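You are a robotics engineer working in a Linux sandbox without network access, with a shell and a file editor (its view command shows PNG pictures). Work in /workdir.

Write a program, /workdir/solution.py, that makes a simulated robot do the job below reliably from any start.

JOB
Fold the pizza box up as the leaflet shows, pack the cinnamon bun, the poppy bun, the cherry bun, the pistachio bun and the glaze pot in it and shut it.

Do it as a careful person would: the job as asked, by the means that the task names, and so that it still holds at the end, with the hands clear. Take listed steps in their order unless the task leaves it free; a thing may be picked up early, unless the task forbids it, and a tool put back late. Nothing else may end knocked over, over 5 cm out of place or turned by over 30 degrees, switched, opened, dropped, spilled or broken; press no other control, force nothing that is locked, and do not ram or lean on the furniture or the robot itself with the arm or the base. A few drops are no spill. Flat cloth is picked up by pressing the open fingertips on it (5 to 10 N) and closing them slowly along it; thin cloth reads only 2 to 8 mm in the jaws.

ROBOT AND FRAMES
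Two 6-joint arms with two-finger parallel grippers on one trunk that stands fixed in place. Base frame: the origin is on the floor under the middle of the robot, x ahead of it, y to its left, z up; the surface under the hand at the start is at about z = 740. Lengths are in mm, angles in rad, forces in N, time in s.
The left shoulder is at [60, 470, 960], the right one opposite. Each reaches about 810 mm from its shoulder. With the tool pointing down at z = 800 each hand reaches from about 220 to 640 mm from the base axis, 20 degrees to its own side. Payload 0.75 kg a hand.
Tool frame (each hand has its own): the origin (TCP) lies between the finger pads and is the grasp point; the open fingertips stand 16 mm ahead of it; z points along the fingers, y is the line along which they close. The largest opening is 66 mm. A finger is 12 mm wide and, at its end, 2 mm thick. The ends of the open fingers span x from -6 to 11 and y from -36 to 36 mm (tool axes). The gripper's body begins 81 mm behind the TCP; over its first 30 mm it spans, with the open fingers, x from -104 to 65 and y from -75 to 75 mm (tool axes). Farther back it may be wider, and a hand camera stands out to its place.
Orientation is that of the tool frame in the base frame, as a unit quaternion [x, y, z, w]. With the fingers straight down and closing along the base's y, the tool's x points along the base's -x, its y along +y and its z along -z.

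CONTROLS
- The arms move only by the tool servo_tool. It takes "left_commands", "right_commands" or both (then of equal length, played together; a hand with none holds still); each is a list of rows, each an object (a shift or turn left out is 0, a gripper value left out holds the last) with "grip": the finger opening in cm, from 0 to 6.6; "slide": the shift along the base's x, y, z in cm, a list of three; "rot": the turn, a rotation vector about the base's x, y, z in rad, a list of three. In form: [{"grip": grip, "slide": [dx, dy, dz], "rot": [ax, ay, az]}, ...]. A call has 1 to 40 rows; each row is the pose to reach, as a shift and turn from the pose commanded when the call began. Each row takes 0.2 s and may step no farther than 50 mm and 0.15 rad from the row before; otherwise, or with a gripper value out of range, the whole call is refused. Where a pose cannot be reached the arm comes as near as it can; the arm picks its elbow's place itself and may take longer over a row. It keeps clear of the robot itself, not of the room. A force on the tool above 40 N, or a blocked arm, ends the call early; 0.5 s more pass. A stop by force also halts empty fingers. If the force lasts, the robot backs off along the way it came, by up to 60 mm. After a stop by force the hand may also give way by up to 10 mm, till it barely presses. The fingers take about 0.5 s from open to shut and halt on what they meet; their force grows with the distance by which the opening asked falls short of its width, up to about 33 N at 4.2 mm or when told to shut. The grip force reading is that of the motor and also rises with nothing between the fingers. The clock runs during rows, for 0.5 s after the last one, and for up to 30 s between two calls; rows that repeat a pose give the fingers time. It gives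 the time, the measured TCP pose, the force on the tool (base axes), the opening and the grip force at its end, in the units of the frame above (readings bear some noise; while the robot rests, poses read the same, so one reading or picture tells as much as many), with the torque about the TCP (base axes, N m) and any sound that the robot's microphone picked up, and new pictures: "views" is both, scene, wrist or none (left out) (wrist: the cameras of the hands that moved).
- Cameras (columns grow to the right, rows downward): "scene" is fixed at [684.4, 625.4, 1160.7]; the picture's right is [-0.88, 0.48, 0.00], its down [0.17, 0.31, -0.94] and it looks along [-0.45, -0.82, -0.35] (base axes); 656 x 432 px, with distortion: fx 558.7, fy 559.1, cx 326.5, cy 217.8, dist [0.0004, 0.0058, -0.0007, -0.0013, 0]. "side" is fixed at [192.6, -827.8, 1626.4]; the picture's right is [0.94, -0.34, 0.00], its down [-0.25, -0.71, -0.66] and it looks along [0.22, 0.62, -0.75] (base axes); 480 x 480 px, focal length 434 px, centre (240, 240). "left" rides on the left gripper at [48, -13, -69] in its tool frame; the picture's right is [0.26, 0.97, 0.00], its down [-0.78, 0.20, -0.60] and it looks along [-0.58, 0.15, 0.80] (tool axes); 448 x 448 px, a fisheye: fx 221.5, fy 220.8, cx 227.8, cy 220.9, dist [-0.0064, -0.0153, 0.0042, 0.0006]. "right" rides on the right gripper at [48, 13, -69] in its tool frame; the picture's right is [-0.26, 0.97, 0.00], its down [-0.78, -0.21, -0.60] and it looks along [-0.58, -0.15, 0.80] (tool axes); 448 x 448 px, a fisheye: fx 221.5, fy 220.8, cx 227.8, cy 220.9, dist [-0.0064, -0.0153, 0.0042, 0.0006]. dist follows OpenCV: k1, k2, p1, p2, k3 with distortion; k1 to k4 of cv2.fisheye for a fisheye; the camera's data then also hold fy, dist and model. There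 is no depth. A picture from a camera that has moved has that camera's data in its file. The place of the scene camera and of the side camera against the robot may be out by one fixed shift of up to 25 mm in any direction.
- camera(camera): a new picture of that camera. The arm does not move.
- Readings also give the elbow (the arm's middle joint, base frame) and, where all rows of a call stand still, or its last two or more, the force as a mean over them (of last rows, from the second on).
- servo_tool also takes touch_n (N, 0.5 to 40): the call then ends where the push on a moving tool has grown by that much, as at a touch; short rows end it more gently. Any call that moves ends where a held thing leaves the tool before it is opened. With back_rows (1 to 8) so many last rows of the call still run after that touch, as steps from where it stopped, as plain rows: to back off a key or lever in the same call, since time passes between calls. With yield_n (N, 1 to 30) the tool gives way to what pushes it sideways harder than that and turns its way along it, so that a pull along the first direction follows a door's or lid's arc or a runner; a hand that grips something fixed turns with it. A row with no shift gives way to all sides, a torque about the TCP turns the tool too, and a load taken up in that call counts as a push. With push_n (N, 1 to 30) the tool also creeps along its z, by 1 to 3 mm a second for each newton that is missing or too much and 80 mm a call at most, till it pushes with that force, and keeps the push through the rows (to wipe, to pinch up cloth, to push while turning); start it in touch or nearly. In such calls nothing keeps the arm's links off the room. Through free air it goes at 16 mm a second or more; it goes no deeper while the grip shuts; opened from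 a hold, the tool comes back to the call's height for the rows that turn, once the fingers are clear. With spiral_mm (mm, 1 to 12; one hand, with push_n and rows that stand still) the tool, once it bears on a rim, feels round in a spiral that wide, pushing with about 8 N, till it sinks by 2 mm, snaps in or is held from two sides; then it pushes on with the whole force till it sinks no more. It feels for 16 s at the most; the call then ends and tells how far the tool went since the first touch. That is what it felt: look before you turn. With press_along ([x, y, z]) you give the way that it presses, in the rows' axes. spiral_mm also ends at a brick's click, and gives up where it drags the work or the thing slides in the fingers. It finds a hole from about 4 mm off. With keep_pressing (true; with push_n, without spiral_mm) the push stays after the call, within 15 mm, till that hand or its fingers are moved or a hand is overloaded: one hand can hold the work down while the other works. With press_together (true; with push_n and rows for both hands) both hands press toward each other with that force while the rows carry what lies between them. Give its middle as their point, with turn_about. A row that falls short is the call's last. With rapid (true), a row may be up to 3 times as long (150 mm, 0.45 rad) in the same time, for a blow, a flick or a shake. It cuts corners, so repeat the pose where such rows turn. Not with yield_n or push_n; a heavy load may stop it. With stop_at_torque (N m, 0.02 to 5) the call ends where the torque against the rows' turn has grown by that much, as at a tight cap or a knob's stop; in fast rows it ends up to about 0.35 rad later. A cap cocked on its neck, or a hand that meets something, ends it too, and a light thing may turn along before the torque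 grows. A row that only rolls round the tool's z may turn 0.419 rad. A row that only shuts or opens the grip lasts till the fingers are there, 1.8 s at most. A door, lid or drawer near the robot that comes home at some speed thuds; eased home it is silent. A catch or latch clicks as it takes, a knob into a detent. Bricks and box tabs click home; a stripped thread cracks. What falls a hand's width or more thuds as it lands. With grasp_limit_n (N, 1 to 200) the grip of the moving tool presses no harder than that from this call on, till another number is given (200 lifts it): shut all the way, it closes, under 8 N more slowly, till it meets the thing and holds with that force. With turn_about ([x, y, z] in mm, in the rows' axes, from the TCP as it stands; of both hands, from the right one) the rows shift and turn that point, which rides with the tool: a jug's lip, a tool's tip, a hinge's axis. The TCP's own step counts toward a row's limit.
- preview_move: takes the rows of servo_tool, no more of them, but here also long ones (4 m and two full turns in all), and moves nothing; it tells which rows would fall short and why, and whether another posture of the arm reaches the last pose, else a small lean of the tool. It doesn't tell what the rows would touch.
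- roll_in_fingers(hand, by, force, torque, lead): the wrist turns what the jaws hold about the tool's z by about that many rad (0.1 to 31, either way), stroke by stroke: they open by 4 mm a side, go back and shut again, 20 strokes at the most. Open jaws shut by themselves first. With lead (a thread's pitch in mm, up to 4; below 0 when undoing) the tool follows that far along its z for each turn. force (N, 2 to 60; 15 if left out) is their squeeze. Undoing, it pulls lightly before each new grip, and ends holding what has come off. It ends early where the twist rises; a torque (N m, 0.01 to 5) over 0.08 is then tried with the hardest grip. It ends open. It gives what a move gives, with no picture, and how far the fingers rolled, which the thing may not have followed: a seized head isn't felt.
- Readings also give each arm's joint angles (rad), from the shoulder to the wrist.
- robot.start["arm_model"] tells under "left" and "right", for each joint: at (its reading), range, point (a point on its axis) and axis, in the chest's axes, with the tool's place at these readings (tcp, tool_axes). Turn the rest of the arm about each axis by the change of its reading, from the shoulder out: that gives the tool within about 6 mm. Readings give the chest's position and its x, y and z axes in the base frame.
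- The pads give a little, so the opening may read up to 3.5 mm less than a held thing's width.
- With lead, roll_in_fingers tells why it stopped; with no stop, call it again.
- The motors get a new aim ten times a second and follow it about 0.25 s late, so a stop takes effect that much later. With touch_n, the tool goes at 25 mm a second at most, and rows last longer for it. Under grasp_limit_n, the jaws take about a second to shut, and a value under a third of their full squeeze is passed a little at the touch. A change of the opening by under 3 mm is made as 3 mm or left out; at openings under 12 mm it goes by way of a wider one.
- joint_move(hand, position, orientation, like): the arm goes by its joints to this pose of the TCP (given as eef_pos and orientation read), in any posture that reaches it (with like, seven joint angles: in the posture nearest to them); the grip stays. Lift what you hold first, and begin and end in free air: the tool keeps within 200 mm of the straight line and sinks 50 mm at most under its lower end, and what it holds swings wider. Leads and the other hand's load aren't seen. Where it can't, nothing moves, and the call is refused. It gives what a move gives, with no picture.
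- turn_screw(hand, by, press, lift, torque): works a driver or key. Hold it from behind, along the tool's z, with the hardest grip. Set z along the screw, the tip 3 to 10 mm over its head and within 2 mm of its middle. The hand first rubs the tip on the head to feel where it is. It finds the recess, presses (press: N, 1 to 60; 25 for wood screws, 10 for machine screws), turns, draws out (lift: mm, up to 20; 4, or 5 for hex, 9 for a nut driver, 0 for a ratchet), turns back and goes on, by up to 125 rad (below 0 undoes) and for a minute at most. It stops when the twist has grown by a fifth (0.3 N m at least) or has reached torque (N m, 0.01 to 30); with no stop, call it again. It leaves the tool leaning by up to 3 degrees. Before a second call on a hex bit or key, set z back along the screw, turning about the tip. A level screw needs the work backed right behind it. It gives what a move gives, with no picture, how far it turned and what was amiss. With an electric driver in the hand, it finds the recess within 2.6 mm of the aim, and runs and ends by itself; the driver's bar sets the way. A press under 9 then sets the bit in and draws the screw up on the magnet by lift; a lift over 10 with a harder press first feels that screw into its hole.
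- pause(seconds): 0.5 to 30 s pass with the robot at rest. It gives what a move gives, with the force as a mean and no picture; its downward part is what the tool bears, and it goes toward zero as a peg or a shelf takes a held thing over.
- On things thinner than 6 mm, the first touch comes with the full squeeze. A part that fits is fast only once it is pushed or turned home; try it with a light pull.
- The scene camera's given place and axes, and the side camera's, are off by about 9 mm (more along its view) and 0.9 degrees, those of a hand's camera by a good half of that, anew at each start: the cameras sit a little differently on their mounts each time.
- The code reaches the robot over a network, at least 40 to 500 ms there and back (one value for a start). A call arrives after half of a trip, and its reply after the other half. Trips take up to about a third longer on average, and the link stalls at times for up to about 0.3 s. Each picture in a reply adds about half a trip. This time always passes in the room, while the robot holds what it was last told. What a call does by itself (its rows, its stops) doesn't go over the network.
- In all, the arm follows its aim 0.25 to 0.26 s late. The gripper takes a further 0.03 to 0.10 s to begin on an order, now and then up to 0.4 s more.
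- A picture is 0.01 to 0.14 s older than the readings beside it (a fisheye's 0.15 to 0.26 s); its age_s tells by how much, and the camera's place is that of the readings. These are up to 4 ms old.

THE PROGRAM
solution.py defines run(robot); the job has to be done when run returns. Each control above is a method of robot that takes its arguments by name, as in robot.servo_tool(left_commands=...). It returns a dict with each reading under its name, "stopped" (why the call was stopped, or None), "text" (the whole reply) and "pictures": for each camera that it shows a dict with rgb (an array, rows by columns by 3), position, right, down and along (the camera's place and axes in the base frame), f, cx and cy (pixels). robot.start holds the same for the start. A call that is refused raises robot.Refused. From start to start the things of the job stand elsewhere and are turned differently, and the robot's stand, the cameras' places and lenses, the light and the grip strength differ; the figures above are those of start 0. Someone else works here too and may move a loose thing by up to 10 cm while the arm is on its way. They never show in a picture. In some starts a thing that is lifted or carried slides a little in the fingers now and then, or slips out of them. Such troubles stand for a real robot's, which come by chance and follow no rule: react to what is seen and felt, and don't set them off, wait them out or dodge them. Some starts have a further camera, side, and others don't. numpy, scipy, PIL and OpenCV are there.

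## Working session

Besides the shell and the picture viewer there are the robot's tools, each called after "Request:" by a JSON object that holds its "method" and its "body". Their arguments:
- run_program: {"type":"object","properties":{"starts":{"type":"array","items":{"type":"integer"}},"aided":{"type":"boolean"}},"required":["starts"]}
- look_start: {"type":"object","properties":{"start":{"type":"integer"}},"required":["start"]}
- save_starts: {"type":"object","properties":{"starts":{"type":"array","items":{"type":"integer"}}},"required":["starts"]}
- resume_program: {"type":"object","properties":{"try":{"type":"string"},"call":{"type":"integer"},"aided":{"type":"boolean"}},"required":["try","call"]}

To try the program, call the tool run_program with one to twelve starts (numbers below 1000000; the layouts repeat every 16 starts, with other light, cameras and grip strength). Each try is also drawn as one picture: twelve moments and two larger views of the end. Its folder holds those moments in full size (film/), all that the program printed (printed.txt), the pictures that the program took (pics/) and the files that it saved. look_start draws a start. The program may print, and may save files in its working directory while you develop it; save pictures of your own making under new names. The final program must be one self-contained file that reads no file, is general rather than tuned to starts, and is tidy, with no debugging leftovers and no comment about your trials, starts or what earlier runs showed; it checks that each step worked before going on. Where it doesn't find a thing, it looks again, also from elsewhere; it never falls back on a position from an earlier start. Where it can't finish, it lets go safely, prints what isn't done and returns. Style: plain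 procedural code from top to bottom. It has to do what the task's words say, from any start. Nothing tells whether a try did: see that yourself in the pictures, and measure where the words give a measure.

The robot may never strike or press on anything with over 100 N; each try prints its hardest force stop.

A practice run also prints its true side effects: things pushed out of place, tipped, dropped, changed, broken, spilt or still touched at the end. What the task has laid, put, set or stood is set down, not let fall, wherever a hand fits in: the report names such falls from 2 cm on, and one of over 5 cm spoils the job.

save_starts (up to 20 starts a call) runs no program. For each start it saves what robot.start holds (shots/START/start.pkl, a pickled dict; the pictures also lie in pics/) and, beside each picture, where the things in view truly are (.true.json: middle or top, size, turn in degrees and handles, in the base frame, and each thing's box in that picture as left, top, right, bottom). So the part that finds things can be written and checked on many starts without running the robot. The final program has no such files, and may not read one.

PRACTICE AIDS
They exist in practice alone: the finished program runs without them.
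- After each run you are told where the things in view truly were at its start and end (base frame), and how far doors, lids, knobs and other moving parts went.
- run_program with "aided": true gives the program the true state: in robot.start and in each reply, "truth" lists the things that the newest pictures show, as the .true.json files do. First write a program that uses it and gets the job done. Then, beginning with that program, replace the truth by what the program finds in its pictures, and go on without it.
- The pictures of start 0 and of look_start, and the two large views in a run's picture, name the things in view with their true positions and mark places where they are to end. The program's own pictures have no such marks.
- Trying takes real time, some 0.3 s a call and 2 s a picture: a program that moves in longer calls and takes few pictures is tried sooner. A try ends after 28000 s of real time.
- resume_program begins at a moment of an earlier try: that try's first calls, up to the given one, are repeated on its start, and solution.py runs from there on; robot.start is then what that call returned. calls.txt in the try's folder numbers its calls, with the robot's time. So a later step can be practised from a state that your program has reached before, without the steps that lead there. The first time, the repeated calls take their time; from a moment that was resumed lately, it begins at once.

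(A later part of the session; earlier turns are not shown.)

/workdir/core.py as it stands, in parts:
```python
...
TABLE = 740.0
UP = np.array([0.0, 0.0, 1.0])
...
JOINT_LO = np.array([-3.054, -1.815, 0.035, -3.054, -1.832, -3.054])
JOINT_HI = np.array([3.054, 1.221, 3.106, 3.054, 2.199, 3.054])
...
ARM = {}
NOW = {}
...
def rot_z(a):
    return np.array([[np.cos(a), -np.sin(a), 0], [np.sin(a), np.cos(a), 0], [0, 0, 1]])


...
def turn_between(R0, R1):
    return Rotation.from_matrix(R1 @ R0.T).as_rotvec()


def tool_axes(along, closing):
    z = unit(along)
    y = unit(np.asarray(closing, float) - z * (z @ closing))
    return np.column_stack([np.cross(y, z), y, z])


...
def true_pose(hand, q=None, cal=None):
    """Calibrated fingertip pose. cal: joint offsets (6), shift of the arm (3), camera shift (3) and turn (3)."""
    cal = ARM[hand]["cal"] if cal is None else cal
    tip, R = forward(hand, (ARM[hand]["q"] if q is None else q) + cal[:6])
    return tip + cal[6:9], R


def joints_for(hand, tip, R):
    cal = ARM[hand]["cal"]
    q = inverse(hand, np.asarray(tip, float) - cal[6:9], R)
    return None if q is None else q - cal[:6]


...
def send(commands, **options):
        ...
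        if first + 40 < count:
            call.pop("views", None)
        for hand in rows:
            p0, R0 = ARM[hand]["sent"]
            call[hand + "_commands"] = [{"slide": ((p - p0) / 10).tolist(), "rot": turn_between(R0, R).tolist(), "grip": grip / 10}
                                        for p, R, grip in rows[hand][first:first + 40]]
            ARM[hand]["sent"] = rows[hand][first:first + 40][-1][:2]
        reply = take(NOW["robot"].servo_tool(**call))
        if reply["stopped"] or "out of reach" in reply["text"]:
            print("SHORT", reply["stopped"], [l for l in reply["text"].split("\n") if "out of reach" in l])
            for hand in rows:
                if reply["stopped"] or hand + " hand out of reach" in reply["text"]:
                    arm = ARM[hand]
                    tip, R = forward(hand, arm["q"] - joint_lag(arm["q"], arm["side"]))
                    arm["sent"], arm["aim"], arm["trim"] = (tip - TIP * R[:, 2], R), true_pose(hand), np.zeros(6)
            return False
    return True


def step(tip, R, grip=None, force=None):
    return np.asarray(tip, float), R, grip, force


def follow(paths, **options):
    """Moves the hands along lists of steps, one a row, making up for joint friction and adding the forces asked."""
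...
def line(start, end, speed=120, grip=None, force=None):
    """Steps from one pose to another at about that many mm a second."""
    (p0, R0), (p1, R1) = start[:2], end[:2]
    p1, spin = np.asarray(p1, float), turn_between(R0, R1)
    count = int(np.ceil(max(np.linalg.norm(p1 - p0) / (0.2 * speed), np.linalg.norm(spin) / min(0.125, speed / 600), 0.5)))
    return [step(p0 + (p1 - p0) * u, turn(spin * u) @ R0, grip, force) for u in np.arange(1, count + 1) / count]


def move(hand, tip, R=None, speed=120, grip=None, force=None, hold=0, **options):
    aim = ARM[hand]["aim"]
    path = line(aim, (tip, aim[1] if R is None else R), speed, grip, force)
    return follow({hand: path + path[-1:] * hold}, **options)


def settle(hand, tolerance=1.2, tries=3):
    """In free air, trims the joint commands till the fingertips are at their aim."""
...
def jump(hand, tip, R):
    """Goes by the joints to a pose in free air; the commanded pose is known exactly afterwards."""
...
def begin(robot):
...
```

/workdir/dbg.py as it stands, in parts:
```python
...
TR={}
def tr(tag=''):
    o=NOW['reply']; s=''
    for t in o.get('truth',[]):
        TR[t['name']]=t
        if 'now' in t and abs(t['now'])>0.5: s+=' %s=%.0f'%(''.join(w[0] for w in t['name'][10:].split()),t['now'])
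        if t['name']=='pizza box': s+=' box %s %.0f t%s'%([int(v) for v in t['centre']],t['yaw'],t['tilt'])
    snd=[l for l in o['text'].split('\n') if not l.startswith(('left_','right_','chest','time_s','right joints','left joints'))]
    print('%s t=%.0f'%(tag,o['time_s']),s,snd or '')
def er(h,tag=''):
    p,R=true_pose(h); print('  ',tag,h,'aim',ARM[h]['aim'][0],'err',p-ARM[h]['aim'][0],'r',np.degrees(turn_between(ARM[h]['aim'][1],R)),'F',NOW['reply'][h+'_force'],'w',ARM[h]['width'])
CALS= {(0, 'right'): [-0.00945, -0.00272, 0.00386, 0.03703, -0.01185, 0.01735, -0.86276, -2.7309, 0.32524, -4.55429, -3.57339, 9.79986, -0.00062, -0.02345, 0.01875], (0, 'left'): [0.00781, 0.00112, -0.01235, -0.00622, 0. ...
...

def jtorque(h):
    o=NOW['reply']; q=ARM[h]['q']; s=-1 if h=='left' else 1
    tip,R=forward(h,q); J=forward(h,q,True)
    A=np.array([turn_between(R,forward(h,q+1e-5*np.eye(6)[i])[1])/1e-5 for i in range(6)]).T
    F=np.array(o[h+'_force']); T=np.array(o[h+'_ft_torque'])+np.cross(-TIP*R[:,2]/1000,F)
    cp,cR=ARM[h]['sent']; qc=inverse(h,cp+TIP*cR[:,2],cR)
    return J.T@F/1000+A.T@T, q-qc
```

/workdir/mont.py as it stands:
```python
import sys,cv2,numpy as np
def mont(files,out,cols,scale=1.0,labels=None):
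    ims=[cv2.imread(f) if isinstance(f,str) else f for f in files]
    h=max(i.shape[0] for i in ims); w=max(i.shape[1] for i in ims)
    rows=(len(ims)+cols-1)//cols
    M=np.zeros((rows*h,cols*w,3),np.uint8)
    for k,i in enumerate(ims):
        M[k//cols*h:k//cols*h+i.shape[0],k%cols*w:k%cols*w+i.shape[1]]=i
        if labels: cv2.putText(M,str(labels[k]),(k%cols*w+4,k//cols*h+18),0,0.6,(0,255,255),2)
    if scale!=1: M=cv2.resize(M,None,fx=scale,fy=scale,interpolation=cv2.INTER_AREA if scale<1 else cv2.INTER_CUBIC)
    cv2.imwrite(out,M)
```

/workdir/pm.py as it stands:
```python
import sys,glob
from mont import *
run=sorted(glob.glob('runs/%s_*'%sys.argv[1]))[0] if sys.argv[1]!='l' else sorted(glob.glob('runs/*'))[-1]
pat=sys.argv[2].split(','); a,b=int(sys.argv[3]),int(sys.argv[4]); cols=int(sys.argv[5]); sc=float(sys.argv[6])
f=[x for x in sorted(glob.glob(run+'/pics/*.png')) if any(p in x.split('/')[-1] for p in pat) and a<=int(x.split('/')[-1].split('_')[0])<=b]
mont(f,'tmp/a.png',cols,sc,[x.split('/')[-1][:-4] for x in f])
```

Request:
{"method": "run_program", "body": {"starts": [0], "aided": true}}

```text
start 0: the program ran to its end; ended at 52 s after 34 calls; force stops 5, the hardest at 44 N; side effects: bun box is still touched; picture: runs/014_start0/film.png
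truly, at the start (base frame, mm): pizza box middle [431.0, -176.0, 741.0], turned -175.0 degrees; cinnamon bun middle [328.0, 72.0, 762.0]; pizza box inside top [431.0, -178.0, 743.0], turned -175.0 degrees; poppy bun middle [294.0, 155.0, 762.0]; cherry bun middle [412.0, 106.0, 762.0]; pistachio bun middle [377.0, 189.0, 762.0]; glaze pot middle [495.0, 140.0, 764.0], turned -68.0 degrees; pizza box right front ear middle [302.0, -65.0, 741.0], turned to -0.0 degrees (shut 90.0, open 0.0); pizza box right side middle [313.0, -187.0, 741.0], turned to 0.0 degrees (shut 90.0, open 0.0); pizza box front wall middle [419.0, -54.0, 741.0], turned to -0.0 degrees (shut 90.0, open 0.0); pizza box wall top middle [416.0, -24.0, 741.0], turned to -0.0 degrees (shut 90.0, open 0.0); pizza box inner wall middle [414.0, 5.0, 741.0], turned to 0.0 degrees (shut 90.0, open 0.0); dark serving board middle [394.0, 148.0, 745.0], turned -68.0 degrees; pizza box right back ear middle [325.0, -309.0, 741.0], turned to 0.0 degrees (shut 90.0, open 0.0); pizza box back wall middle [442.0, -299.0, 741.0], turned to -0.0 degrees (shut 90.0, open 0.0); pizza box left front ear middle [537.0, -43.0, 741.0], turned to -0.0 degrees (shut 90.0, open 0.0)
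truly, at the end (base frame, mm): pizza box middle [449.0, -183.0, 778.0], turned -175.0 degrees; cinnamon bun middle [328.0, 72.0, 762.0]; pizza box inside top [449.0, -185.0, 780.0], turned -175.0 degrees; poppy bun middle [294.0, 156.0, 762.0]; cherry bun middle [412.0, 106.0, 762.0]; pistachio bun middle [377.0, 189.0, 762.0]; glaze pot middle [495.0, 140.0, 764.0], turned -68.0 degrees; pizza box right side middle [348.0, -191.0, 797.0], turned to 72.8 degrees (shut 90.0, open 0.0); pizza box right front ear middle [337.0, -69.0, 796.0], turned to -0.8 degrees (shut 90.0, open 0.0); pizza box right back ear middle [359.0, -314.0, 799.0], turned to -0.8 degrees (shut 90.0, open 0.0); pizza box front wall middle [438.0, -60.0, 777.0], turned to 0.3 degrees (shut 90.0, open 0.0); pizza box back wall middle [460.0, -306.0, 778.0], turned to -3.7 degrees (shut 90.0, open 0.0); pizza box wall top middle [435.0, -30.0, 776.0], turned to -0.1 degrees (shut 90.0, open 0.0); pizza box inner wall middle [433.0, -1.0, 776.0], turned to -0.0 degrees (shut 90.0, open 0.0); pizza box left side middle [566.0, -173.0, 786.0], turned to 1.0 degrees (shut 90.0, open 0.0); pizza box left front ear middle [555.0, -51.0, 784.0], turned to 0.3 degrees (shut 90.0, open 0.0)
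truly, parts that move: pizza box right front ear turns from 90 (shut) to 0 (open) degrees: -0 at the start, -4 to -0 on the way, -0.8 at the end; pizza box right side turns from 90 (shut) to 0 (open) degrees: 0 at the start, 0 to 136.7 on the way, 72.8 at the end; pizza box front wall turns from 90 (shut) to 0 (open) degrees: -0 at the start, -0 to 0.4 on the way, 0.3 at the end; pizza box wall top turns from 90 (shut) to 0 (open) degrees: -0 at the start, -0.1 to -0 on the way, -0.1 at the end; pizza box inner wall turns from 90 (shut) to 0 (open) degrees: 0 at the start, 0 to 0 on the way, -0 at the end; pizza box right back ear turns from 90 (shut) to 0 (open) degrees: 0 at the start, -3.9 to 0 on the way, -0.8 at the end; pizza box back wall turns from 90 (shut) to 0 (open) degrees: -0 at the start, -3.7 to 0.2 on the way, -3.7 at the end; pizza box left front ear turns from 90 (shut) to 0 (open) degrees: -0 at the start, -0 to 0.3 on the way, 0.3 at the end
he force on the tool passed its limit at 40 N (the readings are from after the stop); the commanded pose is now the measured one']
SHORT stopped in row 2 (right hand): the held thing left the tool; the commanded pose is now the measured one []
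    right aim [ 356.8 -178.8  745.7] err [0. 0. 0.] r [0. 0. 0.] F [0.5, 1.0, -0.5] w 24.1
20 t=37  box [461, -174, 744] -176 t1 rs=41 ls=1 ['stops so far: 5, the hardest at 44 N', 'stopped in row 2 (right hand): the held thing left the tool; the commanded pose is now the measured one']
    right aim [ 357.3 -180.4  741.2] err [0.3 1.7 4.2] r [ 0.5 -0.7  0.3] F [4.8, 5.4, 14.9] w 10.9
10 t=38  box [457, -173, 741] -175 t0 rs=57 ls=1 ['stops so far: 5, the hardest at 44 N']
    right aim [ 360.7 -180.1  742.1] err [-1.6  0.9  4.2] r [ 0.3 -0.4  0.2] F [-5.4, -6.0, 14.0] w 3.3
3 t=40  box [454, -174, 741] -175 t0 rs=67 ls=1 ['stops so far: 5, the hardest at 44 N']
    right aim [ 356.5 -180.5  745. ] err [-1.1 -0.4  2. ] r [ 0.1 -0.4  0.6] F [-6.1, -4.7, 6.7] w 1.9
0 t=42  box [447, -175, 741] -175 t0 rs=88 ls=1 ['stops so far: 5, the hardest at 44 N']
[0.43, -0.39, 0.16]
    right aim [ 357.1 -180.4  744.9] err [-1.2 -0.3  1.5] r [ 0.2 -0.5  0.6] F [-5.6, -5.2, 7.5] w 1.9
10 t=44  box [447, -176, 741] -175 t0 rs=98 ls=1 ['stops so far: 5, the hardest at 44 N']
[-0.18, -0.48, 0.06]
    right aim [ 357.7 -180.4  744.8] err [-0.9 -0.1  2. ] r [ 0.4 -0.7  0.5] F [-6.9, -5.1, 7.6] w 1.9
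20 t=45  box [447, -176, 741] -175 t0 rs=108 ls=1 ['stops so far: 5, the hardest at 44 N']
[0.27, -0.4, 0.01]
    right aim [ 358.3 -180.3  744.5] err [-0.6 -0.7  1.9] r [ 0.3 -0.6  0.3] F [-6.0, -5.1, 7.5] w 1.9
30 t=46  box [447, -176, 741] -175 t0 rs=118 ls=1 ['stops so far: 5, the hardest at 44 N']
[-0.02, -0.43, 0.11]
    right aim [ 358.8 -180.3  744.2] err [-0.7 -0.7  1.4] r [ 0.5 -0.8  0.1] F [-8.1, -6.6, 9.0] w 1.9
40 t=48  box [446, -176, 741] -175 t0 rs=128 ls=1 ['stops so far: 5, the hardest at 44 N']
[0.22, -0.39, -0.09]
    right aim [ 359.2 -180.3  743.7] err [-0.9 -0.9  0.9] r [ 0.4 -0.7  0. ] F [-10.3, -5.7, 9.3] w 1.9
50 t=49  box [446, -176, 741] -175 t0 rs=137 rfe=-4 rbe=-4 ls=1 ['stops so far: 5, the hardest at 44 N']
[0.03, -0.5, 0.14]
 t=49  box [446, -176, 741] -175 t0 rs=137 rfe=-4 rbe=-4 ls=1 ['taken']
open t=51  box [448, -175, 741] -175 t0 rs=73 rfe=-1 rbe=-1 ls=1 ['stops so far: 5, the hardest at 44 N']
up t=52  box [449, -183, 777] -175 t3 rs=73 rfe=-1 rbe=-1 bw=-4 ls=1 ['stops so far: 5, the hardest at 44 N']
```

```bash
cd /workdir && head -32 runs/014_start0/printed.txt | cut -c1-130
```

```text
 t=0  box [431, -176, 741] -175 t0 
back t=5  box [431, -176, 741] -175 t0 
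    right aim [ 318.2 -182.4  741.4] err [-0.4 -0.4  0.6] r [-0.2 -0.   0.1] F [-9.6, -6.9, 18.3] w 62.4
closed t=7  box [430, -177, 741] -175 t0 
    right aim [ 319.8 -182.2  750.9] err [-0.3 -0.4  0.4] r [-0.  -0.1 -0. ] F [-10.4, -8.6, 18.8] w 61.2
16 t=9  box [430, -176, 741] -175 t0 rs=22 
open t=11  box [431, -176, 741] -175 t0 rs=5 
back t=13  box [431, -176, 741] -175 t0 rs=5 
    right aim [ 318.7 -182.3  741.4] err [-1.6 -0.4 -0.1] r [-0.2  0.3 -0.1] F [-10.6, -9.5, 19.5] w 60.1
closed t=15  box [431, -176, 741] -175 t0 rs=5 
    right aim [ 325.9 -181.7  759.2] err [-2.3  0.2  0.5] r [0.  0.4 0.5] F [-14.5, -7.8, 20.4] w 53.7
36 t=17  box [432, -176, 741] -175 t0 rs=48 
SHORT stopped in row 1 (right hand): the force on the tool passed its limit at 40 N (the readings are from after the stop); the co
open t=19  box [437, -177, 741] -175 t0 rs=20 ['stops so far: 1, the hardest at 40 N']
back t=21  box [441, -177, 741] -176 t0 rs=20 ['stops so far: 1, the hardest at 40 N']
    right aim [ 329.2 -182.9  744.8] err [-4.9  0.6 -0.1] r [-0.4  0.9  0. ] F [-13.8, -9.1, 33.9] w 49.9
closed t=23  box [441, -177, 741] -176 t0 rs=20 ['stops so far: 1, the hardest at 40 N']
SHORT stopped in row 5 (right hand): the force on the tool passed its limit at 40 N (the readings are from after the stop); the co
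    right aim [ 326.6 -181.8  753.7] err [0. 0. 0.] r [0. 0. 0.] F [6.2, 4.5, 5.7] w 48.6
50 t=25  box [441, -177, 741] -176 t0 rs=39 ['stops so far: 2, the hardest at 40 N', 'stopped in row 5 (right hand): the force on 
open t=28  box [448, -176, 742] -175 t0 rs=30 ls=1 ['stops so far: 2, the hardest at 40 N']
back t=30  box [448, -176, 742] -175 t0 rs=30 ls=1 ['stops so far: 2, the hardest at 40 N']
SHORT stopped in row 2 (right hand): the force on the tool passed its limit at 44 N (the readings are from after the stop); the co
    right aim [ 328.7 -181.8  746.9] err [0. 0. 0.] r [0. 0. 0.] F [-2.2, 0.7, 5.9] w 52.9
50 t=32  box [448, -176, 742] -175 t0 rs=30 ls=1 ['stops so far: 3, the hardest at 44 N', 'stopped in row 2 (right hand): the forc
SHORT stopped in row 2 (right hand): the force on the tool passed its limit at 43 N (the readings are from after the stop); the co
    right aim [ 333.2 -180.5  746.2] err [0. 0. 0.] r [0. 0. 0.] F [-2.3, -2.4, 5.8] w 40.0
40 t=33  box [448, -176, 742] -175 t0 rs=30 ls=1 ['stops so far: 4, the hardest at 44 N', 'stopped in row 2 (right hand): the forc
SHORT stopped in row 2 (right hand): the force on the tool passed its limit at 40 N (the readings are from after the stop); the co
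    right aim [ 337.8 -181.5  744.2] err [0. 0. 0.] r [0. 0. 0.] F [-3.8, -1.7, 5.8] w 30.1
30 t=34  box [452, -177, 742] -176 t0 rs=30 ls=1 ['stops so far: 5, the hardest at 44 N', 'stopped in row 2 (right hand): the forc
SHORT stopped in row 2 (right hand): the held thing left the tool; the commanded pose is now the measured one []
```

```bash
cd /workdir && python3 pm.py l right,scene,side 1 40 3 1
```

```text
(no output)
```

View /workdir/tmp/a.png

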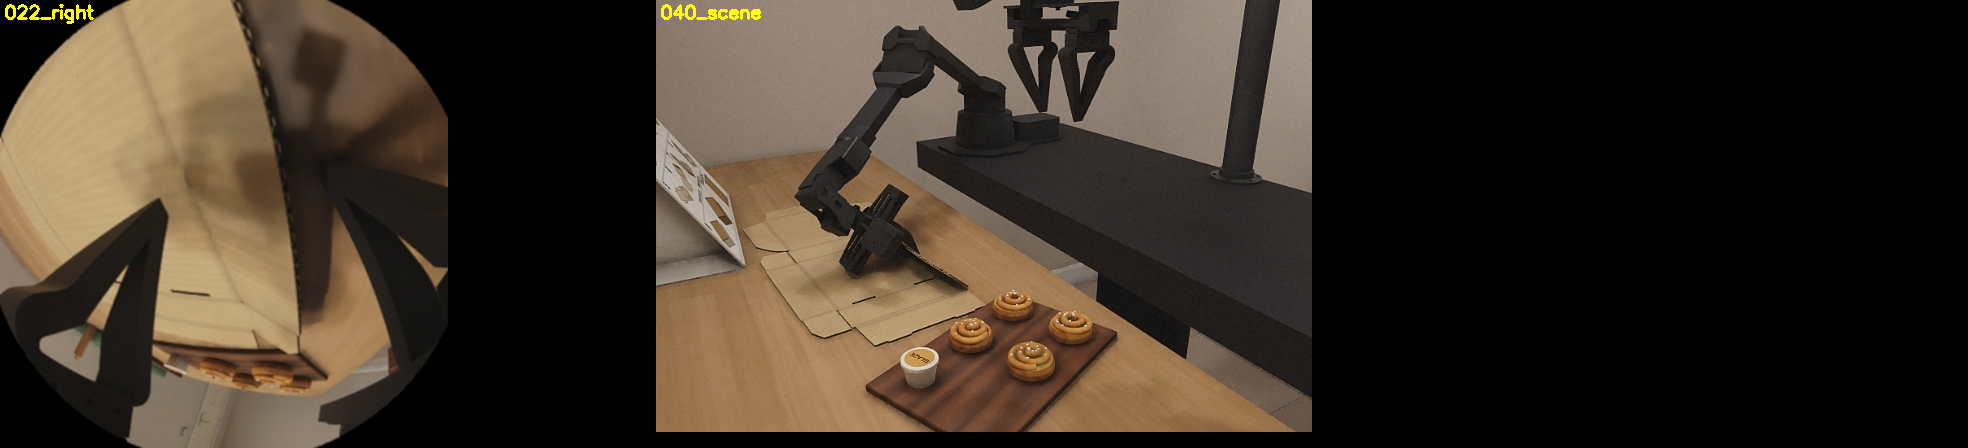

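```bash
cd /workdir && ls runs/014_start0/pics runs/014_start0/film; python3 pm.py l right,scene,side 41 60 3 1
```

```text
runs/014_start0/film:
00_0s.png
01_7s.png
02_13s.png
03_18s.png
04_23s.png
05_30s.png
06_37s.png
07_42s.png
08_48s.png
09_49s.png
10_52s.png
11_52s.png

runs/014_start0/pics:
000_left.json
000_left.png
000_right.json
000_right.png
000_scene.json
000_scene.png
000_side.json
000_side.png
022_right.json
022_right.png
040_scene.json
040_scene.png
042_right.json
042_right.png
042_scene.json
042_scene.png
```

View /workdir/tmp/a.png

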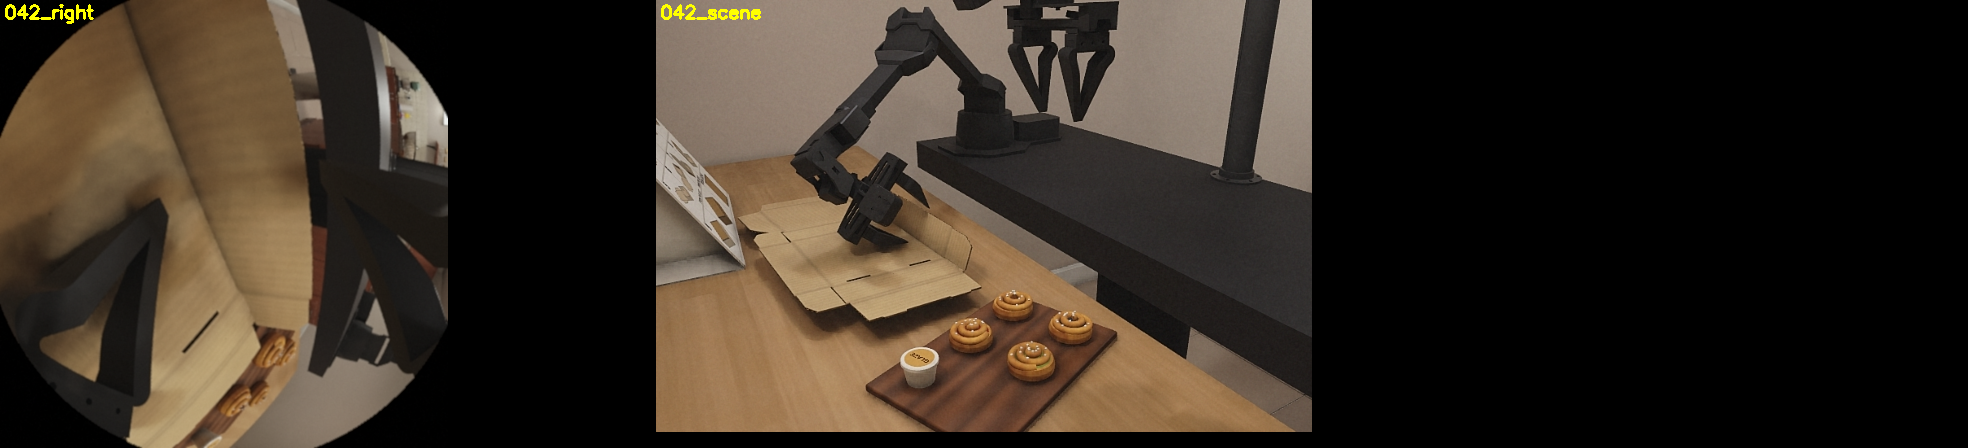

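```bash
cd /workdir
python3 - <<'E'
s=open('core.py').read()
old=s[s.index('        if reply["stopped"] or "out of reach"'):s.index('    return True\n\n\ndef step')]
new='''        if reply["stopped"] or "out of reach" in reply["text"]:
            debug("SHORT", [l[:150] for l in reply["text"].split("\\n") if "out of reach" in l or "stopped" in l])
            for hand in rows:
                if reply["stopped"] or hand + " hand out of reach" in reply["text"]:
                    arm = ARM[hand]
                    arm["sent"] = np.array(reply[hand + "_eef_pos"], float), Rotation.from_quat(reply[hand + "_orientation"]).as_matrix()
                    arm["aim"], arm["trim"] = true_pose(hand), np.zeros(6)
            return False
'''
s=s.replace(old,new)
s=s.replace('''def step(tip, R, grip=None, force=None):''','''def step(tip, R, grip=None, force=None):''')
s+='''

HAND_POINTS = np.array([[x, y, z] for x in (-20, 20) for y in (-77, 77) for z in (-89, -118)]
                       + [[64, y, z] for y in (-30, 30) for z in (-84, -110)]
                       + [[-106, y, z] for y in (-25, 25) for z in (-110, -153)]
                       + [[x, y, -215] for x in (-45, 45) for y in (-45, 45)], float)


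def leeway(hand, path):
    """How well a path can be followed: the least distance from a joint's end in rad, below zero if it can't."""
    least, before = 1.0, None
    for tip, R in (s[:2] for s in path):
        q = joints_for(hand, tip, R)
        if q is None or (before is not None and np.abs(q - before).max() > 2.0):
            return -1.0
        points = tip + HAND_POINTS @ R.T
        bench = np.maximum(points[:, 0] - 180, points[:, 2] - 845).min()
        least = min(least, (q - JOINT_LO).min() - 0.06, (JOINT_HI - q).min() - 0.06, q[4] - 0.25, bench / 100)
        before = q
    return least


def travel(hand, tip, R, grip=None, height=TABLE + 130):
    """Up, across at a safe height and down to a pose in free air."""
    here, there = ARM[hand]["aim"], np.asarray(tip, float)
    over = np.r_[there[:2], max(height, there[2])]
    up = np.r_[here[0][:2], max(height, here[0][2])]
    if up[2] > here[0][2] + 1:
        move(hand, up, speed=150)
    across = line((up, here[1]), (over, R), 220, grip)
    if np.linalg.norm(turn_between(here[1], R)) < 1.0 and leeway(hand, across) > -0.04:
        follow({hand: across + line((over, R), (there, R), 150, grip)})
    else:
        jump(hand, over, R)
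        move(hand, there, R, 150, grip)
'''
open('core.py','w').write(s)
d=open('dbg.py').read()
d=d.replace("def tr(tag=''):","def debug(*a): print(*a)\ndef tr(tag=''):")
d=d.replace("if not l.startswith(('left_','right_','chest','time_s','right joints','left joints'))]","if not l.startswith(('left_','right_','chest','time_s','right joints','left joints','stop','taken'))]")
d=d[:d.index('BOX={}')]+'''
def locate_box():
    tr_quiet()
    b=TR['pizza box']; c=complex(*b['centre'][:2]); r=np.exp(1j*np.radians(b['yaw']))*9000
    now={t['name']:t for t in NOW['reply']['truth']}
    for k,v in {'right side':91.5,'left side':-91.5,'front wall':-96.5j,'back wall':96.5j}.items():
        if 'pizza box '+k in now: r+=(complex(*now['pizza box '+k]['pivot'][:2])-c)*np.conj(v)
    BOX['at']=np.array([c.real,c.imag,TABLE]); BOX['R']=rot_z(np.angle(r))
def tr_quiet():
    for t in NOW['reply'].get('truth',[]): TR[t['name']]=t
def usecal(s):
    for h in ARM: ARM[h]['cal']=np.array(CALS[s,h]); ARM[h]['aim']=true_pose(h)
def look(tag='',cam='scene'):
    NOW['reply']={**NOW['reply'],**NOW['robot'].camera(camera=cam)}; tr(tag)
'''+d[d.index('def jtorque'):]
open('dbg.py','w').write(d)
E
cat > fold.py <<'E'


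BOX = {"at": np.zeros(3), "R": np.eye(3)}
CARD = 3.0
OPEN = 66.0
# Flaps that are raised off the table: a point of the crease, the way the flap points, its width.
FLAPS = {"right side": ((91.5, 0), (1, 0), 53.0), "left side": ((-91.5, 0), (-1, 0), 53.0),
         "right wing": ((87, 255), (1, 0), 44.5), "left wing": ((-87, 255), (-1, 0), 44.5),
         "flap": ((0, 333.4), (0, 1), 44.3)}


def on_box(x, y, z=0.0):
    return BOX["at"] + BOX["R"] @ [x, y, z]


def box_way(x, y, z=0.0):
    return BOX["R"] @ [x, y, z]


def kept_angle(folded):
    """What a crease keeps of the angle to which it was folded."""
    return max(0.0, 0.59 * (folded - np.radians(13)))


def flap_step(name, flip, tilt, u, z, offset, grip=None, press=0.0):
    """The hand leans inward over a flap's crease by tilt. The point of the jaws that lies offset mm inward of their
    middle is u mm outside the crease and z mm over the table."""
    (x, y), way, _ = FLAPS[name]
    out = box_way(*way)
    R = tool_axes(np.sin(tilt) * out - np.cos(tilt) * UP, flip * out)
    return step(on_box(x, y, z) + u * out + flip * offset * R[:, 1] - 3.5 * R[:, 0], R, grip, -press * UP)


def flap_flip(name):
    """The better way round for the jaws at a flap, and its leeway."""
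    rated = [(leeway("right", [flap_step(name, flip, t, u, z, o) for t, u, z, o in
                               ((-0.04, -10, 3, 33), (-0.04, -10, 110, 33), (0.4, -15, 3, 28), (0.92, -10, 3, 25), (0.92, 0, 5, 0), (0.8, -35, 8, 0))]), flip)
             for flip in (1, -1)]
    return max(rated)[::-1]


def bite(name, flip, angle):
    """One finger stands on the card inside the crease, the other grips the flap's edge and lifts it as the hand leans over.
    Gives the angle that the flap reached."""
    arm, size = ARM["right"], FLAPS[name][2]
    reach = size * np.cos(angle) + 1.5 * np.sin(angle)
    inset, level = OPEN - 4.0 - reach - 4 * np.sin(angle), -0.04
    start = flap_step(name, flip, level, -inset, CARD, OPEN / 2, OPEN)
    above = start[0] + (size * np.sin(angle) + 12) * UP
    follow({"right": line(arm["aim"], (above, start[1]), 100, OPEN)})
    follow({"right": line(arm["aim"], (start[0] + 4 * UP, start[1]), 70) + [start] + [flap_step(name, flip, level, -inset, CARD, OPEN / 2, press=12)] * 2})
    width = inset + reach
    follow({"right": [flap_step(name, flip, level, -inset, CARD, width / 2, width - 8, 14)] * 5}, grasp_limit_n=10)
    er("right", "closed %.1f" % width); tr()
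    depth = size * np.sin(angle - level) + 1.0 + inset * np.sin(-level)
    top = np.radians(16) if depth < 5.5 else np.radians(48)
    slack, path = arm["width"] - width, []
    for tilt in np.arange(level, top, 0.06)[1:].tolist() + [top]:
        rise = (depth + inset * np.sin(tilt)) / size
        if rise > 0.93:
            break
        last, folded = tilt, tilt + np.arcsin(rise)
        width = size * np.cos(folded - tilt) + inset * np.cos(tilt) + slack
        path.append(flap_step(name, flip, tilt, -inset, CARD, width / 2, width - 7, 14))
    follow({"right": path})
    er("right", "top %.1f tilt %.0f fold %.0f" % (width, np.degrees(last), np.degrees(folded))); tr()
    if folded - last > np.radians(58):
        return folded, last, inset
    follow({"right": [flap_step(name, flip, last, -inset, CARD + 1, OPEN / 2, OPEN)] * 4})
    lifted = flap_step(name, flip, last, -inset, CARD + 30, OPEN / 2)
    follow({"right": line(arm["aim"], lifted, 100)})
    tr("released")
    return folded, None, inset


def raise_flap(name, iron=False):
    arm, size = ARM["right"], FLAPS[name][2]
    flip, room = flap_flip(name)
    debug(name, flip, room)
    travel("right", *flap_step(name, flip, -0.04, -10, 40, OPEN / 2)[:2], OPEN)
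    angle = 0.0
    for _ in range(6):
        locate_box()
        folded, tilt, inset = bite(name, flip, angle)
        if tilt is not None:
            break
        angle = kept_angle(folded)
    middle = arm["width"] / 2
    u, z = -inset + middle * np.cos(tilt), CARD + middle * np.sin(tilt)
    follow({"right": [flap_step(name, flip, tilt, u, z, 0, 0)] * 6}, grasp_limit_n=200)
    er("right", "pinched"); tr()
    radius = (z - 1.5) / np.cos(tilt)
    u += radius * np.sin(tilt)

    def pinched(t, grip=None, press=2):
        return flap_step(name, flip, t, u - radius * np.sin(t), 1.5 + radius * np.cos(t), 0, grip, press)
    top = np.radians(52)
    follow({"right": [pinched(t) for t in np.arange(tilt, top, 0.1)] + [pinched(top)] * 2})
    er("right", "over"); tr()
    rest = kept_angle(top + np.pi / 2) - np.pi / 2
    follow({"right": [pinched(t) for t in np.arange(top, rest, -0.12)] + [pinched(rest)]})
    follow({"right": [pinched(rest, 30, 0)] * 3})
    tr("let go")
    move("right", arm["aim"][0] - 60 * arm["aim"][1][:, 2])
    tr("up")
    if iron:
        locate_box()
        lean, first = np.radians(45), rest + np.pi / 2

        def ironing(a, gap=0.0, press=0.0):
            return flap_step(name, flip, lean, size * np.cos(a) + 12, 1.5 + size * np.sin(a) - 2.5 + gap, 0, 0, press)
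        follow({"right": line(arm["aim"], ironing(first, 25), 100, 0)})
        follow({"right": line(arm["aim"], ironing(first), 50) + [ironing(first, 0, 8)]})
        er("right", "iron on"); tr()
        follow({"right": [ironing(a, 0, 8) for a in np.arange(first, np.radians(130), 0.12)]})
        er("right", "iron 130"); tr()
        follow({"right": [ironing(a, 0, 10) for a in np.arange(np.radians(130), np.radians(171), 0.12)] + [ironing(np.radians(171), 0, 12)] * 2})
        er("right", "iron flat"); tr()
        follow({"right": [ironing(a, 2) for a in np.arange(np.radians(171), np.radians(85), -0.2)] + [ironing(np.radians(85), 30)]})
        tr("ironed")
E
cat > mk.sh <<'E'
#!/bin/bash
cd /workdir; cat core.py fold.py dbg.py $1 > solution.py; python3 -m pyflakes solution.py 2>/dev/null | head; python3 -c "import ast;ast.parse(open('solution.py').read())"
E
chmod +x mk.sh; cat > tmp/r.py <<'E'
def run(robot):
    begin(robot); tr(); usecal(0); locate_box()
    raise_flap('right side',True); look()
    locate_box()
    raise_flap('left side',True); look()
E
./mk.sh tmp/r.py
```

```text
(no output)
```

Request:
{"method": "run_program", "body": {"starts": [0], "aided": true}}

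```text
start 0: the program crashed; ended at 68 s after 36 calls; force stops 0; side effects: none; picture: runs/015_start0/film.png
truly, at the start (base frame, mm): pizza box middle [431.0, -176.0, 741.0], turned -175.0 degrees; cinnamon bun middle [328.0, 72.0, 762.0]; pizza box inside top [431.0, -178.0, 743.0], turned -175.0 degrees; poppy bun middle [294.0, 155.0, 762.0]; cherry bun middle [412.0, 106.0, 762.0]; pistachio bun middle [377.0, 189.0, 762.0]; glaze pot middle [495.0, 140.0, 764.0], turned -68.0 degrees; pizza box right front ear middle [302.0, -65.0, 741.0], turned to -0.0 degrees (shut 90.0, open 0.0); pizza box right side middle [313.0, -187.0, 741.0], turned to 0.0 degrees (shut 90.0, open 0.0); pizza box front wall middle [419.0, -54.0, 741.0], turned to -0.0 degrees (shut 90.0, open 0.0); pizza box wall top middle [416.0, -24.0, 741.0], turned to -0.0 degrees (shut 90.0, open 0.0); pizza box inner wall middle [414.0, 5.0, 741.0], turned to 0.0 degrees (shut 90.0, open 0.0); dark serving board middle [394.0, 148.0, 745.0], turned -68.0 degrees; pizza box right back ear middle [325.0, -309.0, 741.0], turned to 0.0 degrees (shut 90.0, open 0.0); pizza box back wall middle [442.0, -299.0, 741.0], turned to -0.0 degrees (shut 90.0, open 0.0); pizza box left front ear middle [537.0, -43.0, 741.0], turned to -0.0 degrees (shut 90.0, open 0.0)
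truly, at the end (base frame, mm): pizza box middle [537.0, -202.0, 741.0], turned 174.0 degrees; cinnamon bun middle [328.0, 72.0, 762.0]; pizza box inside top [537.0, -204.0, 743.0], turned 174.0 degrees; poppy bun middle [294.0, 156.0, 762.0]; cherry bun middle [412.0, 106.0, 762.0]; pistachio bun middle [377.0, 189.0, 762.0]; glaze pot middle [495.0, 140.0, 764.0], turned -68.0 degrees; pizza box right side middle [422.0, -190.0, 752.0], turned to 24.3 degrees (shut 90.0, open 0.0); pizza box right back ear middle [409.0, -311.0, 752.0], turned to -0.0 degrees (shut 90.0, open 0.0); pizza box right front ear middle [436.0, -68.0, 752.0], turned to -0.0 degrees (shut 90.0, open 0.0); pizza box back wall middle [524.0, -325.0, 741.0], turned to -0.0 degrees (shut 90.0, open 0.0); pizza box front wall middle [551.0, -80.0, 742.0], turned to 0.0 degrees (shut 90.0, open 0.0); pizza box right lid wing middle [403.0, -434.0, 742.0], turned to 0.9 degrees (shut 90.0, open 0.0); pizza box wall top middle [554.0, -50.0, 742.0], turned to -0.0 degrees (shut 90.0, open 0.0); pizza box inner wall middle [557.0, -21.0, 742.0], turned to -0.0 degrees (shut 90.0, open 0.0); dark serving board middle [394.0, 148.0, 745.0], turned -68.0 degrees
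truly, parts that move: pizza box right front ear turns from 90 (shut) to 0 (open) degrees: -0 at the start, -1.2 to -0 on the way, -0 at the end; pizza box right side turns from 90 (shut) to 0 (open) degrees: 0 at the start, 0 to 134.9 on the way, 24.3 at the end; pizza box front wall turns from 90 (shut) to 0 (open) degrees: -0 at the start, -0 to 0.5 on the way, 0 at the end; pizza box wall top turns from 90 (shut) to 0 (open) degrees: -0 at the start, -0.1 to -0 on the way, -0 at the end; pizza box inner wall turns from 90 (shut) to 0 (open) degrees: 0 at the start, 0 to 0 on the way, -0 at the end; pizza box right back ear turns from 90 (shut) to 0 (open) degrees: 0 at the start, -1.2 to 0 on the way, -0 at the end; pizza box back wall turns from 90 (shut) to 0 (open) degrees: -0 at the start, -2.5 to 0.2 on the way, -0 at the end; pizza box left front ear turns from 90 (shut) to 0 (open) degrees: -0 at the start, -0 to -0 on the way, -0 at the end
ght aim [ 344.6 -186.3  758.6] err [ 1.3  0.7 -1.1] r [ 0.3 -0.1  0.1] F [-7.6, -5.1, 17.4] w 36.8
 t=34  box [437, -175, 741] -175 t0 rs=100 
released t=37  box [432, -178, 770] -175 t2 rs=49 bw=-2 
   closed 58.9 right aim [ 335.2 -189.4  741.8] err [ 2.4  0.4 -0.2] r [ 0.  -0.1  0.1] F [-3.9, -6.3, 14.2] w 51.0
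 t=43  box [446, -185, 741] -178 t0 rs=48 rlw=1 
   top 36.7 tilt 11 fold 77 right aim [ 346.6 -188.5  746.6] err [ 0.8 -0.  -1.1] r [0.2 0.1 0. ] F [-7.3, -7.6, 15.7] w 29.5
 t=45  box [446, -185, 741] -178 t0 rs=74 rlw=1 
   pinched right aim [ 350.2 -188.2  745.9] err [ 1.4 -0.3 -0.8] r [-0.  0.  0.] F [-6.8, -5.1, 2.1] w 1.9
 t=47  box [442, -182, 742] -176 t0 rs=100 
   over right aim [ 352.8 -188.   744.3] err [2.7 1.3 1.1] r [ 0.6 -0.8 -0. ] F [-12.9, -8.1, 8.4] w 2.1
 t=50  box [445, -180, 742] -176 t0 rs=135 rbe=-1 rfe=-1 
let go t=54  box [440, -182, 741] -176 t0 rs=72 rfe=-1 rbe=-1 rlw=1 
up t=55  box [440, -182, 741] -176 t0 rs=72 rbe=-1 rfe=-1 rlw=1 
   iron on right aim [ 324.2 -193.   790.5] err [ 2.3  0.5 -1.4] r [ 0.5 -0.4  0.1] F [-9.8, -7.4, 13.9] w 0.0
 t=60  box [440, -182, 741] -176 t0 rs=71 rbe=-1 rfe=-1 rlw=1 
   iron 130 right aim [ 366.7 -190.3  782.8] err [-1.8 -0.3 -7.3] r [-0.5  0.1  0.1] F [-15.3, -6.8, 7.2] w 0.0
 t=62  box [501, -192, 742] 178 t0 rs=43 rbe=-1 rfe=-1 rlw=1 
   iron flat right aim [ 389.2 -188.8  747.3] err [-2.7 -1.3 -6.8] r [-0.5  0.5  0.5] F [-19.7, -10.9, 14.3] w 0.0
 t=64  box [537, -202, 742] 174 t0 rlw=1 
ironed t=67  box [537, -202, 741] 174 t0 rs=24 rlw=1 
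 t=67  box [537, -202, 741] 174 t0 rs=24 rlw=1 
left side 1 -1.0
Traceback (most recent call last):
  File "solution.py", line 431, in run
    raise_flap('left side',True); look()
    ~~~~~~~~~~^^^^^^^^^^^^^^^^^^
  File "solution.py", line 349, in raise_flap
    travel("right", *flap_step(name, flip, -0.04, -10, 40, OPEN / 2)[:2], OPEN)
    ~~~~~~^^^^^^^^^^^^^^^^^^^^^^^^^^^^^^^^^^^^^^^^^^^^^^^^^^^^^^^^^^^^^^^^^^^^^
  File "solution.py", line 268, in travel
    jump(hand, over, R)
    ~~~~^^^^^^^^^^^^^^^
  File "solution.py", line 218, in jump
    arm["side"], arm["trim"] = np.sign(q - arm["q"]), np.zeros(6)
                                       ~~^~~~~~~~~~
TypeError: unsupported operand type(s) for -: 'NoneType' and 'float'
```

```bash
cd /workdir && head -48 runs/015_start0/printed.txt | cut -c1-170
```

```text
 t=0  box [431, -176, 741] -175 t0 
right side -1 0.05113498960686963
   closed 62.0 right aim [ 318.3 -189.9  741.8] err [-0.7 -1.3 -0.2] r [-0.3  0.2 -0.2] F [-7.8, -7.7, 17.0] w 61.6
 t=8  box [430, -176, 741] -175 t0 
   top 60.9 tilt 16 fold 22 right aim [ 320.  -189.7  751.4] err [-0.3 -1.2 -0.1] r [-0.5 -0.  -0.1] F [-10.0, -10.9, 18.4] w 60.4
 t=10  box [430, -176, 741] -175 t0 rs=22 
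released t=13  box [431, -176, 741] -175 t0 rs=4 
   closed 61.6 right aim [ 318.2 -189.9  741.8] err [-0.3 -0.9 -0.6] r [-0.3  0.2 -0.1] F [-6.5, -5.9, 15.8] w 60.1
 t=18  box [431, -176, 741] -175 t0 rs=4 
   top 55.1 tilt 48 fold 65 right aim [ 330.5 -188.8  763.5] err [-2.2  0.4 -1.4] r [0.3 0.2 0.7] F [-12.0, -7.0, 19.1] w 49.4
 t=22  box [437, -175, 741] -175 t0 rs=52 
released t=24  box [436, -175, 741] -175 t0 rs=24 
   closed 60.0 right aim [ 328.7 -187.7  741.8] err [-0.6 -0.4 -0.3] r [-0.2  0.2  0.1] F [-4.0, -2.6, 15.7] w 58.5
 t=30  box [436, -175, 741] -175 t0 rs=24 
   top 42.1 tilt 48 fold 97 right aim [ 344.6 -186.3  758.6] err [ 1.3  0.7 -1.1] r [ 0.3 -0.1  0.1] F [-7.6, -5.1, 17.4] w 36.8
 t=34  box [437, -175, 741] -175 t0 rs=100 
released t=37  box [432, -178, 770] -175 t2 rs=49 bw=-2 
   closed 58.9 right aim [ 335.2 -189.4  741.8] err [ 2.4  0.4 -0.2] r [ 0.  -0.1  0.1] F [-3.9, -6.3, 14.2] w 51.0
 t=43  box [446, -185, 741] -178 t0 rs=48 rlw=1 
   top 36.7 tilt 11 fold 77 right aim [ 346.6 -188.5  746.6] err [ 0.8 -0.  -1.1] r [0.2 0.1 0. ] F [-7.3, -7.6, 15.7] w 29.5
 t=45  box [446, -185, 741] -178 t0 rs=74 rlw=1 
   pinched right aim [ 350.2 -188.2  745.9] err [ 1.4 -0.3 -0.8] r [-0.  0.  0.] F [-6.8, -5.1, 2.1] w 1.9
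 t=47  box [442, -182, 742] -176 t0 rs=100 
   over right aim [ 352.8 -188.   744.3] err [2.7 1.3 1.1] r [ 0.6 -0.8 -0. ] F [-12.9, -8.1, 8.4] w 2.1
 t=50  box [445, -180, 742] -176 t0 rs=135 rbe=-1 rfe=-1 
let go t=54  box [440, -182, 741] -176 t0 rs=72 rfe=-1 rbe=-1 rlw=1 
up t=55  box [440, -182, 741] -176 t0 rs=72 rbe=-1 rfe=-1 rlw=1 
   iron on right aim [ 324.2 -193.   790.5] err [ 2.3  0.5 -1.4] r [ 0.5 -0.4  0.1] F [-9.8, -7.4, 13.9] w 0.0
 t=60  box [440, -182, 741] -176 t0 rs=71 rbe=-1 rfe=-1 rlw=1 
   iron 130 right aim [ 366.7 -190.3  782.8] err [-1.8 -0.3 -7.3] r [-0.5  0.1  0.1] F [-15.3, -6.8, 7.2] w 0.0
 t=62  box [501, -192, 742] 178 t0 rs=43 rbe=-1 rfe=-1 rlw=1 
   iron flat right aim [ 389.2 -188.8  747.3] err [-2.7 -1.3 -6.8] r [-0.5  0.5  0.5] F [-19.7, -10.9, 14.3] w 0.0
 t=64  box [537, -202, 742] 174 t0 rlw=1 
ironed t=67  box [537, -202, 741] 174 t0 rs=24 rlw=1 
 t=67  box [537, -202, 741] 174 t0 rs=24 rlw=1 
left side 1 -1.0
Traceback (most recent call last):
  File "solution.py", line 431, in run
    raise_flap('left side',True); look()
    ~~~~~~~~~~^^^^^^^^^^^^^^^^^^
  File "solution.py", line 349, in raise_flap
    travel("right", *flap_step(name, flip, -0.04, -10, 40, OPEN / 2)[:2], OPEN)
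    ~~~~~~^^^^^^^^^^^^^^^^^^^^^^^^^^^^^^^^^^^^^^^^^^^^^^^^^^^^^^^^^^^^^^^^^^^^^
  File "solution.py", line 268, in travel
```

```bash
cd /workdir && python3 - <<'E'
s=open('fold.py').read()
s=s[:s.index('def bite(')]+'''def bite(name, flip, inset, angle, top):
    """One finger stands on the card inside the crease, the other grips the flap's edge and lifts it as the hand leans
    over; then it lets the flap spring back. Tells whether the edge stayed on the finger."""
    arm, size = ARM["right"], FLAPS[name][2]
    width = inset + size * np.cos(angle) + 1.5 * np.sin(angle) - 1
    follow({"right": [flap_step(name, flip, LEVEL, -inset, CARD, width / 2, width - 8, 14)] * 5}, grasp_limit_n=10)
    er("right", "closed %.1f" % width); tr()
    if arm["width"] < width - 6.5:
        return False
    width = arm["width"]
    tilts = np.linspace(LEVEL, top, int(top / 0.07) + 1)[1:]
    widths = width - inset * (1 - np.cos(tilts)) - 2.5 * tilts
    follow({"right": [flap_step(name, flip, t, -inset, CARD, w / 2, widths[-1] - 10, 14) for t, w in zip(tilts, widths)]})
    er("right", "top %.1f" % widths[-1]); tr()
    held = arm["width"] > widths[-1] - 8.5
    follow({"right": [flap_step(name, flip, t, -inset, CARD, OPEN / 2, OPEN, 10) for t in [top] * 2 + list(tilts[::-2]) + [LEVEL]]})
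    er("right", "back"); tr()
    return held


def raise_flap(name, iron=False):
    arm, size = ARM["right"], FLAPS[name][2]
    flip, room = flap_flip(name)
    debug(name, flip, room)
    inset = OPEN - 5.0 - size
    travel("right", *flap_step(name, flip, LEVEL, -inset, 25, OPEN / 2)[:2], OPEN)
    settle("right")
    start = flap_step(name, flip, LEVEL, -inset, CARD, OPEN / 2, OPEN)
    follow({"right": line(arm["aim"], start, 50) + [flap_step(name, flip, LEVEL, -inset, CARD, OPEN / 2, press=12)] * 2})
    bite(name, flip, inset, 0.0, np.radians(20))
    bite(name, flip, inset, np.radians(6), np.radians(48))
    angle = np.radians(27)
    width = size * np.cos(angle) + 4
    middle = -inset + width / 2
    follow({"right": [flap_step(name, flip, 0, middle, CARD + 2, 0, 0)] * 5}, grasp_limit_n=10)
    er("right", "light"); tr()
    radius = size * (1 - np.sin(angle)) + 4
    follow({"right": line(arm["aim"], flap_step(name, flip, 0, 0, radius + 4, 0), 35)})
    er("right", "risen"); tr()
    follow({"right": [step(*arm["aim"])] * 3}, grasp_limit_n=200)
    er("right", "pinched"); tr()

    def pinched(t, grip=None, press=2):
        return flap_step(name, flip, t, -radius * np.sin(t), 1.5 + radius * np.cos(t), 0, grip, press)
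    top = np.radians(57)
    follow({"right": [pinched(t) for t in np.arange(0, top, 0.1)] + [pinched(top)] * 2})
    er("right", "over"); tr()
    rest = kept_angle(top + np.pi / 2) - np.pi / 2
    follow({"right": [pinched(t) for t in np.arange(top, rest, -0.12)] + [pinched(rest)]})
    follow({"right": [pinched(rest, 30, 0)] * 3})
    tr("let go")
    move("right", arm["aim"][0] - 45 * arm["aim"][1][:, 2])
    tr("up")
    if iron:
        locate_box()
        inset, lean = size - 10, np.radians(32)
        edge = np.array([inset + size * np.cos(rest + np.pi / 2) + 1.5, size * np.sin(rest + np.pi / 2) - 1.5])
        inset -= max(0, edge @ [np.cos(lean), np.sin(lean)] - 61) / np.cos(lean)
        edge[0] -= size - 10 - inset
        depth = edge @ [-np.sin(lean), np.cos(lean)]
        start = flap_step(name, flip, lean, -inset, CARD, OPEN / 2, OPEN)
        follow({"right": line(arm["aim"], (start[0] - (depth + 15) * start[1][:, 2], start[1]), 100, OPEN)})
        follow({"right": line(arm["aim"], start, 60) + [flap_step(name, flip, lean, -inset, CARD, OPEN / 2, press=12)] * 2})
        er("right", "iron on %.1f %.1f" % (inset, depth)); tr()
        first = edge @ [np.cos(lean), np.sin(lean)]
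        for part in np.array_split(np.arange(OPEN, 2, -3.5), 4):
            path = []
            for w in part:
                t = lean + (np.radians(50) - lean) * np.clip((first - w) / 25, 0, 1)
                path.append(flap_step(name, flip, t, -inset, CARD, w / 2, w - 2, 14 + 8 * np.clip((first - w) / 25, 0, 1)))
            follow({"right": path})
            er("right", "ironing %.0f" % w); tr()
        follow({"right": [flap_step(name, flip, np.radians(50 - 25 * w / OPEN), -inset, CARD, w / 2, w, 8) for w in np.arange(12, OPEN + 1, 9)]})
        tr("opened")
        move("right", arm["aim"][0] + 65 * UP)
        tr("ironed")
'''
s=s.replace("OPEN = 66.0\n","OPEN = 66.0\nLEVEL = -0.04\n")
open('fold.py','w').write(s)
E
cat > tmp/r.py <<'E'
def run(robot):
    begin(robot); tr(); usecal(0); locate_box()
    raise_flap('right side',True); look()
    locate_box()
    raise_flap('right wing',True); look()
E
./mk.sh tmp/r.py; cat > pr.sh <<'E'
#!/bin/bash
# pr.sh [n] : head of the newest printed.txt, leaving out what run_program's tail shows
f=$(ls -d /workdir/runs/* | tail -1)/printed.txt; head -c -${1:-1950} $f | cut -c1-170
E
chmod +x pr.sh; python3 - <<'E'
d=open('/workdir/dbg.py').read()
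d=d.replace("""print('  ',tag,h,'aim',ARM[h]['aim'][0],'err',p-ARM[h]['aim'][0],'r',np.degrees(turn_between(ARM[h]['aim'][1],R)),'F',NOW['reply'][h+'_force'],'w',ARM[h]['width'])""",
"""f=lambda v:','.join('%.0f'%x for x in v); print(tag,h[0],'e',f(p-ARM[h]['aim'][0]),'F',f(NOW['reply'][h+'_force']),'w',ARM[h]['width'],end=' |')""")
d=d.replace("abs(t['now'])>0.5","abs(t['now'])>2.5 and round(t['now'])!=round(old)").replace("        TR[t['name']]=t\n        if 'now'","        old=PR.get(t['name'],0); PR[t['name']]=t.get('now',0); TR[t['name']]=t\n        if 'now'").replace("TR={}","TR={};PR={}")
d=d.replace("""s+=' box %s %.0f t%s'%([int(v) for v in t['centre']],t['yaw'],t['tilt'])""","""s+=' box %d,%d,%d y%d'%(*t['centre'],t['yaw']%360)""")
open('/workdir/dbg.py','w').write(d)
E
./mk.sh tmp/r.py
```

```text
(no output)
```

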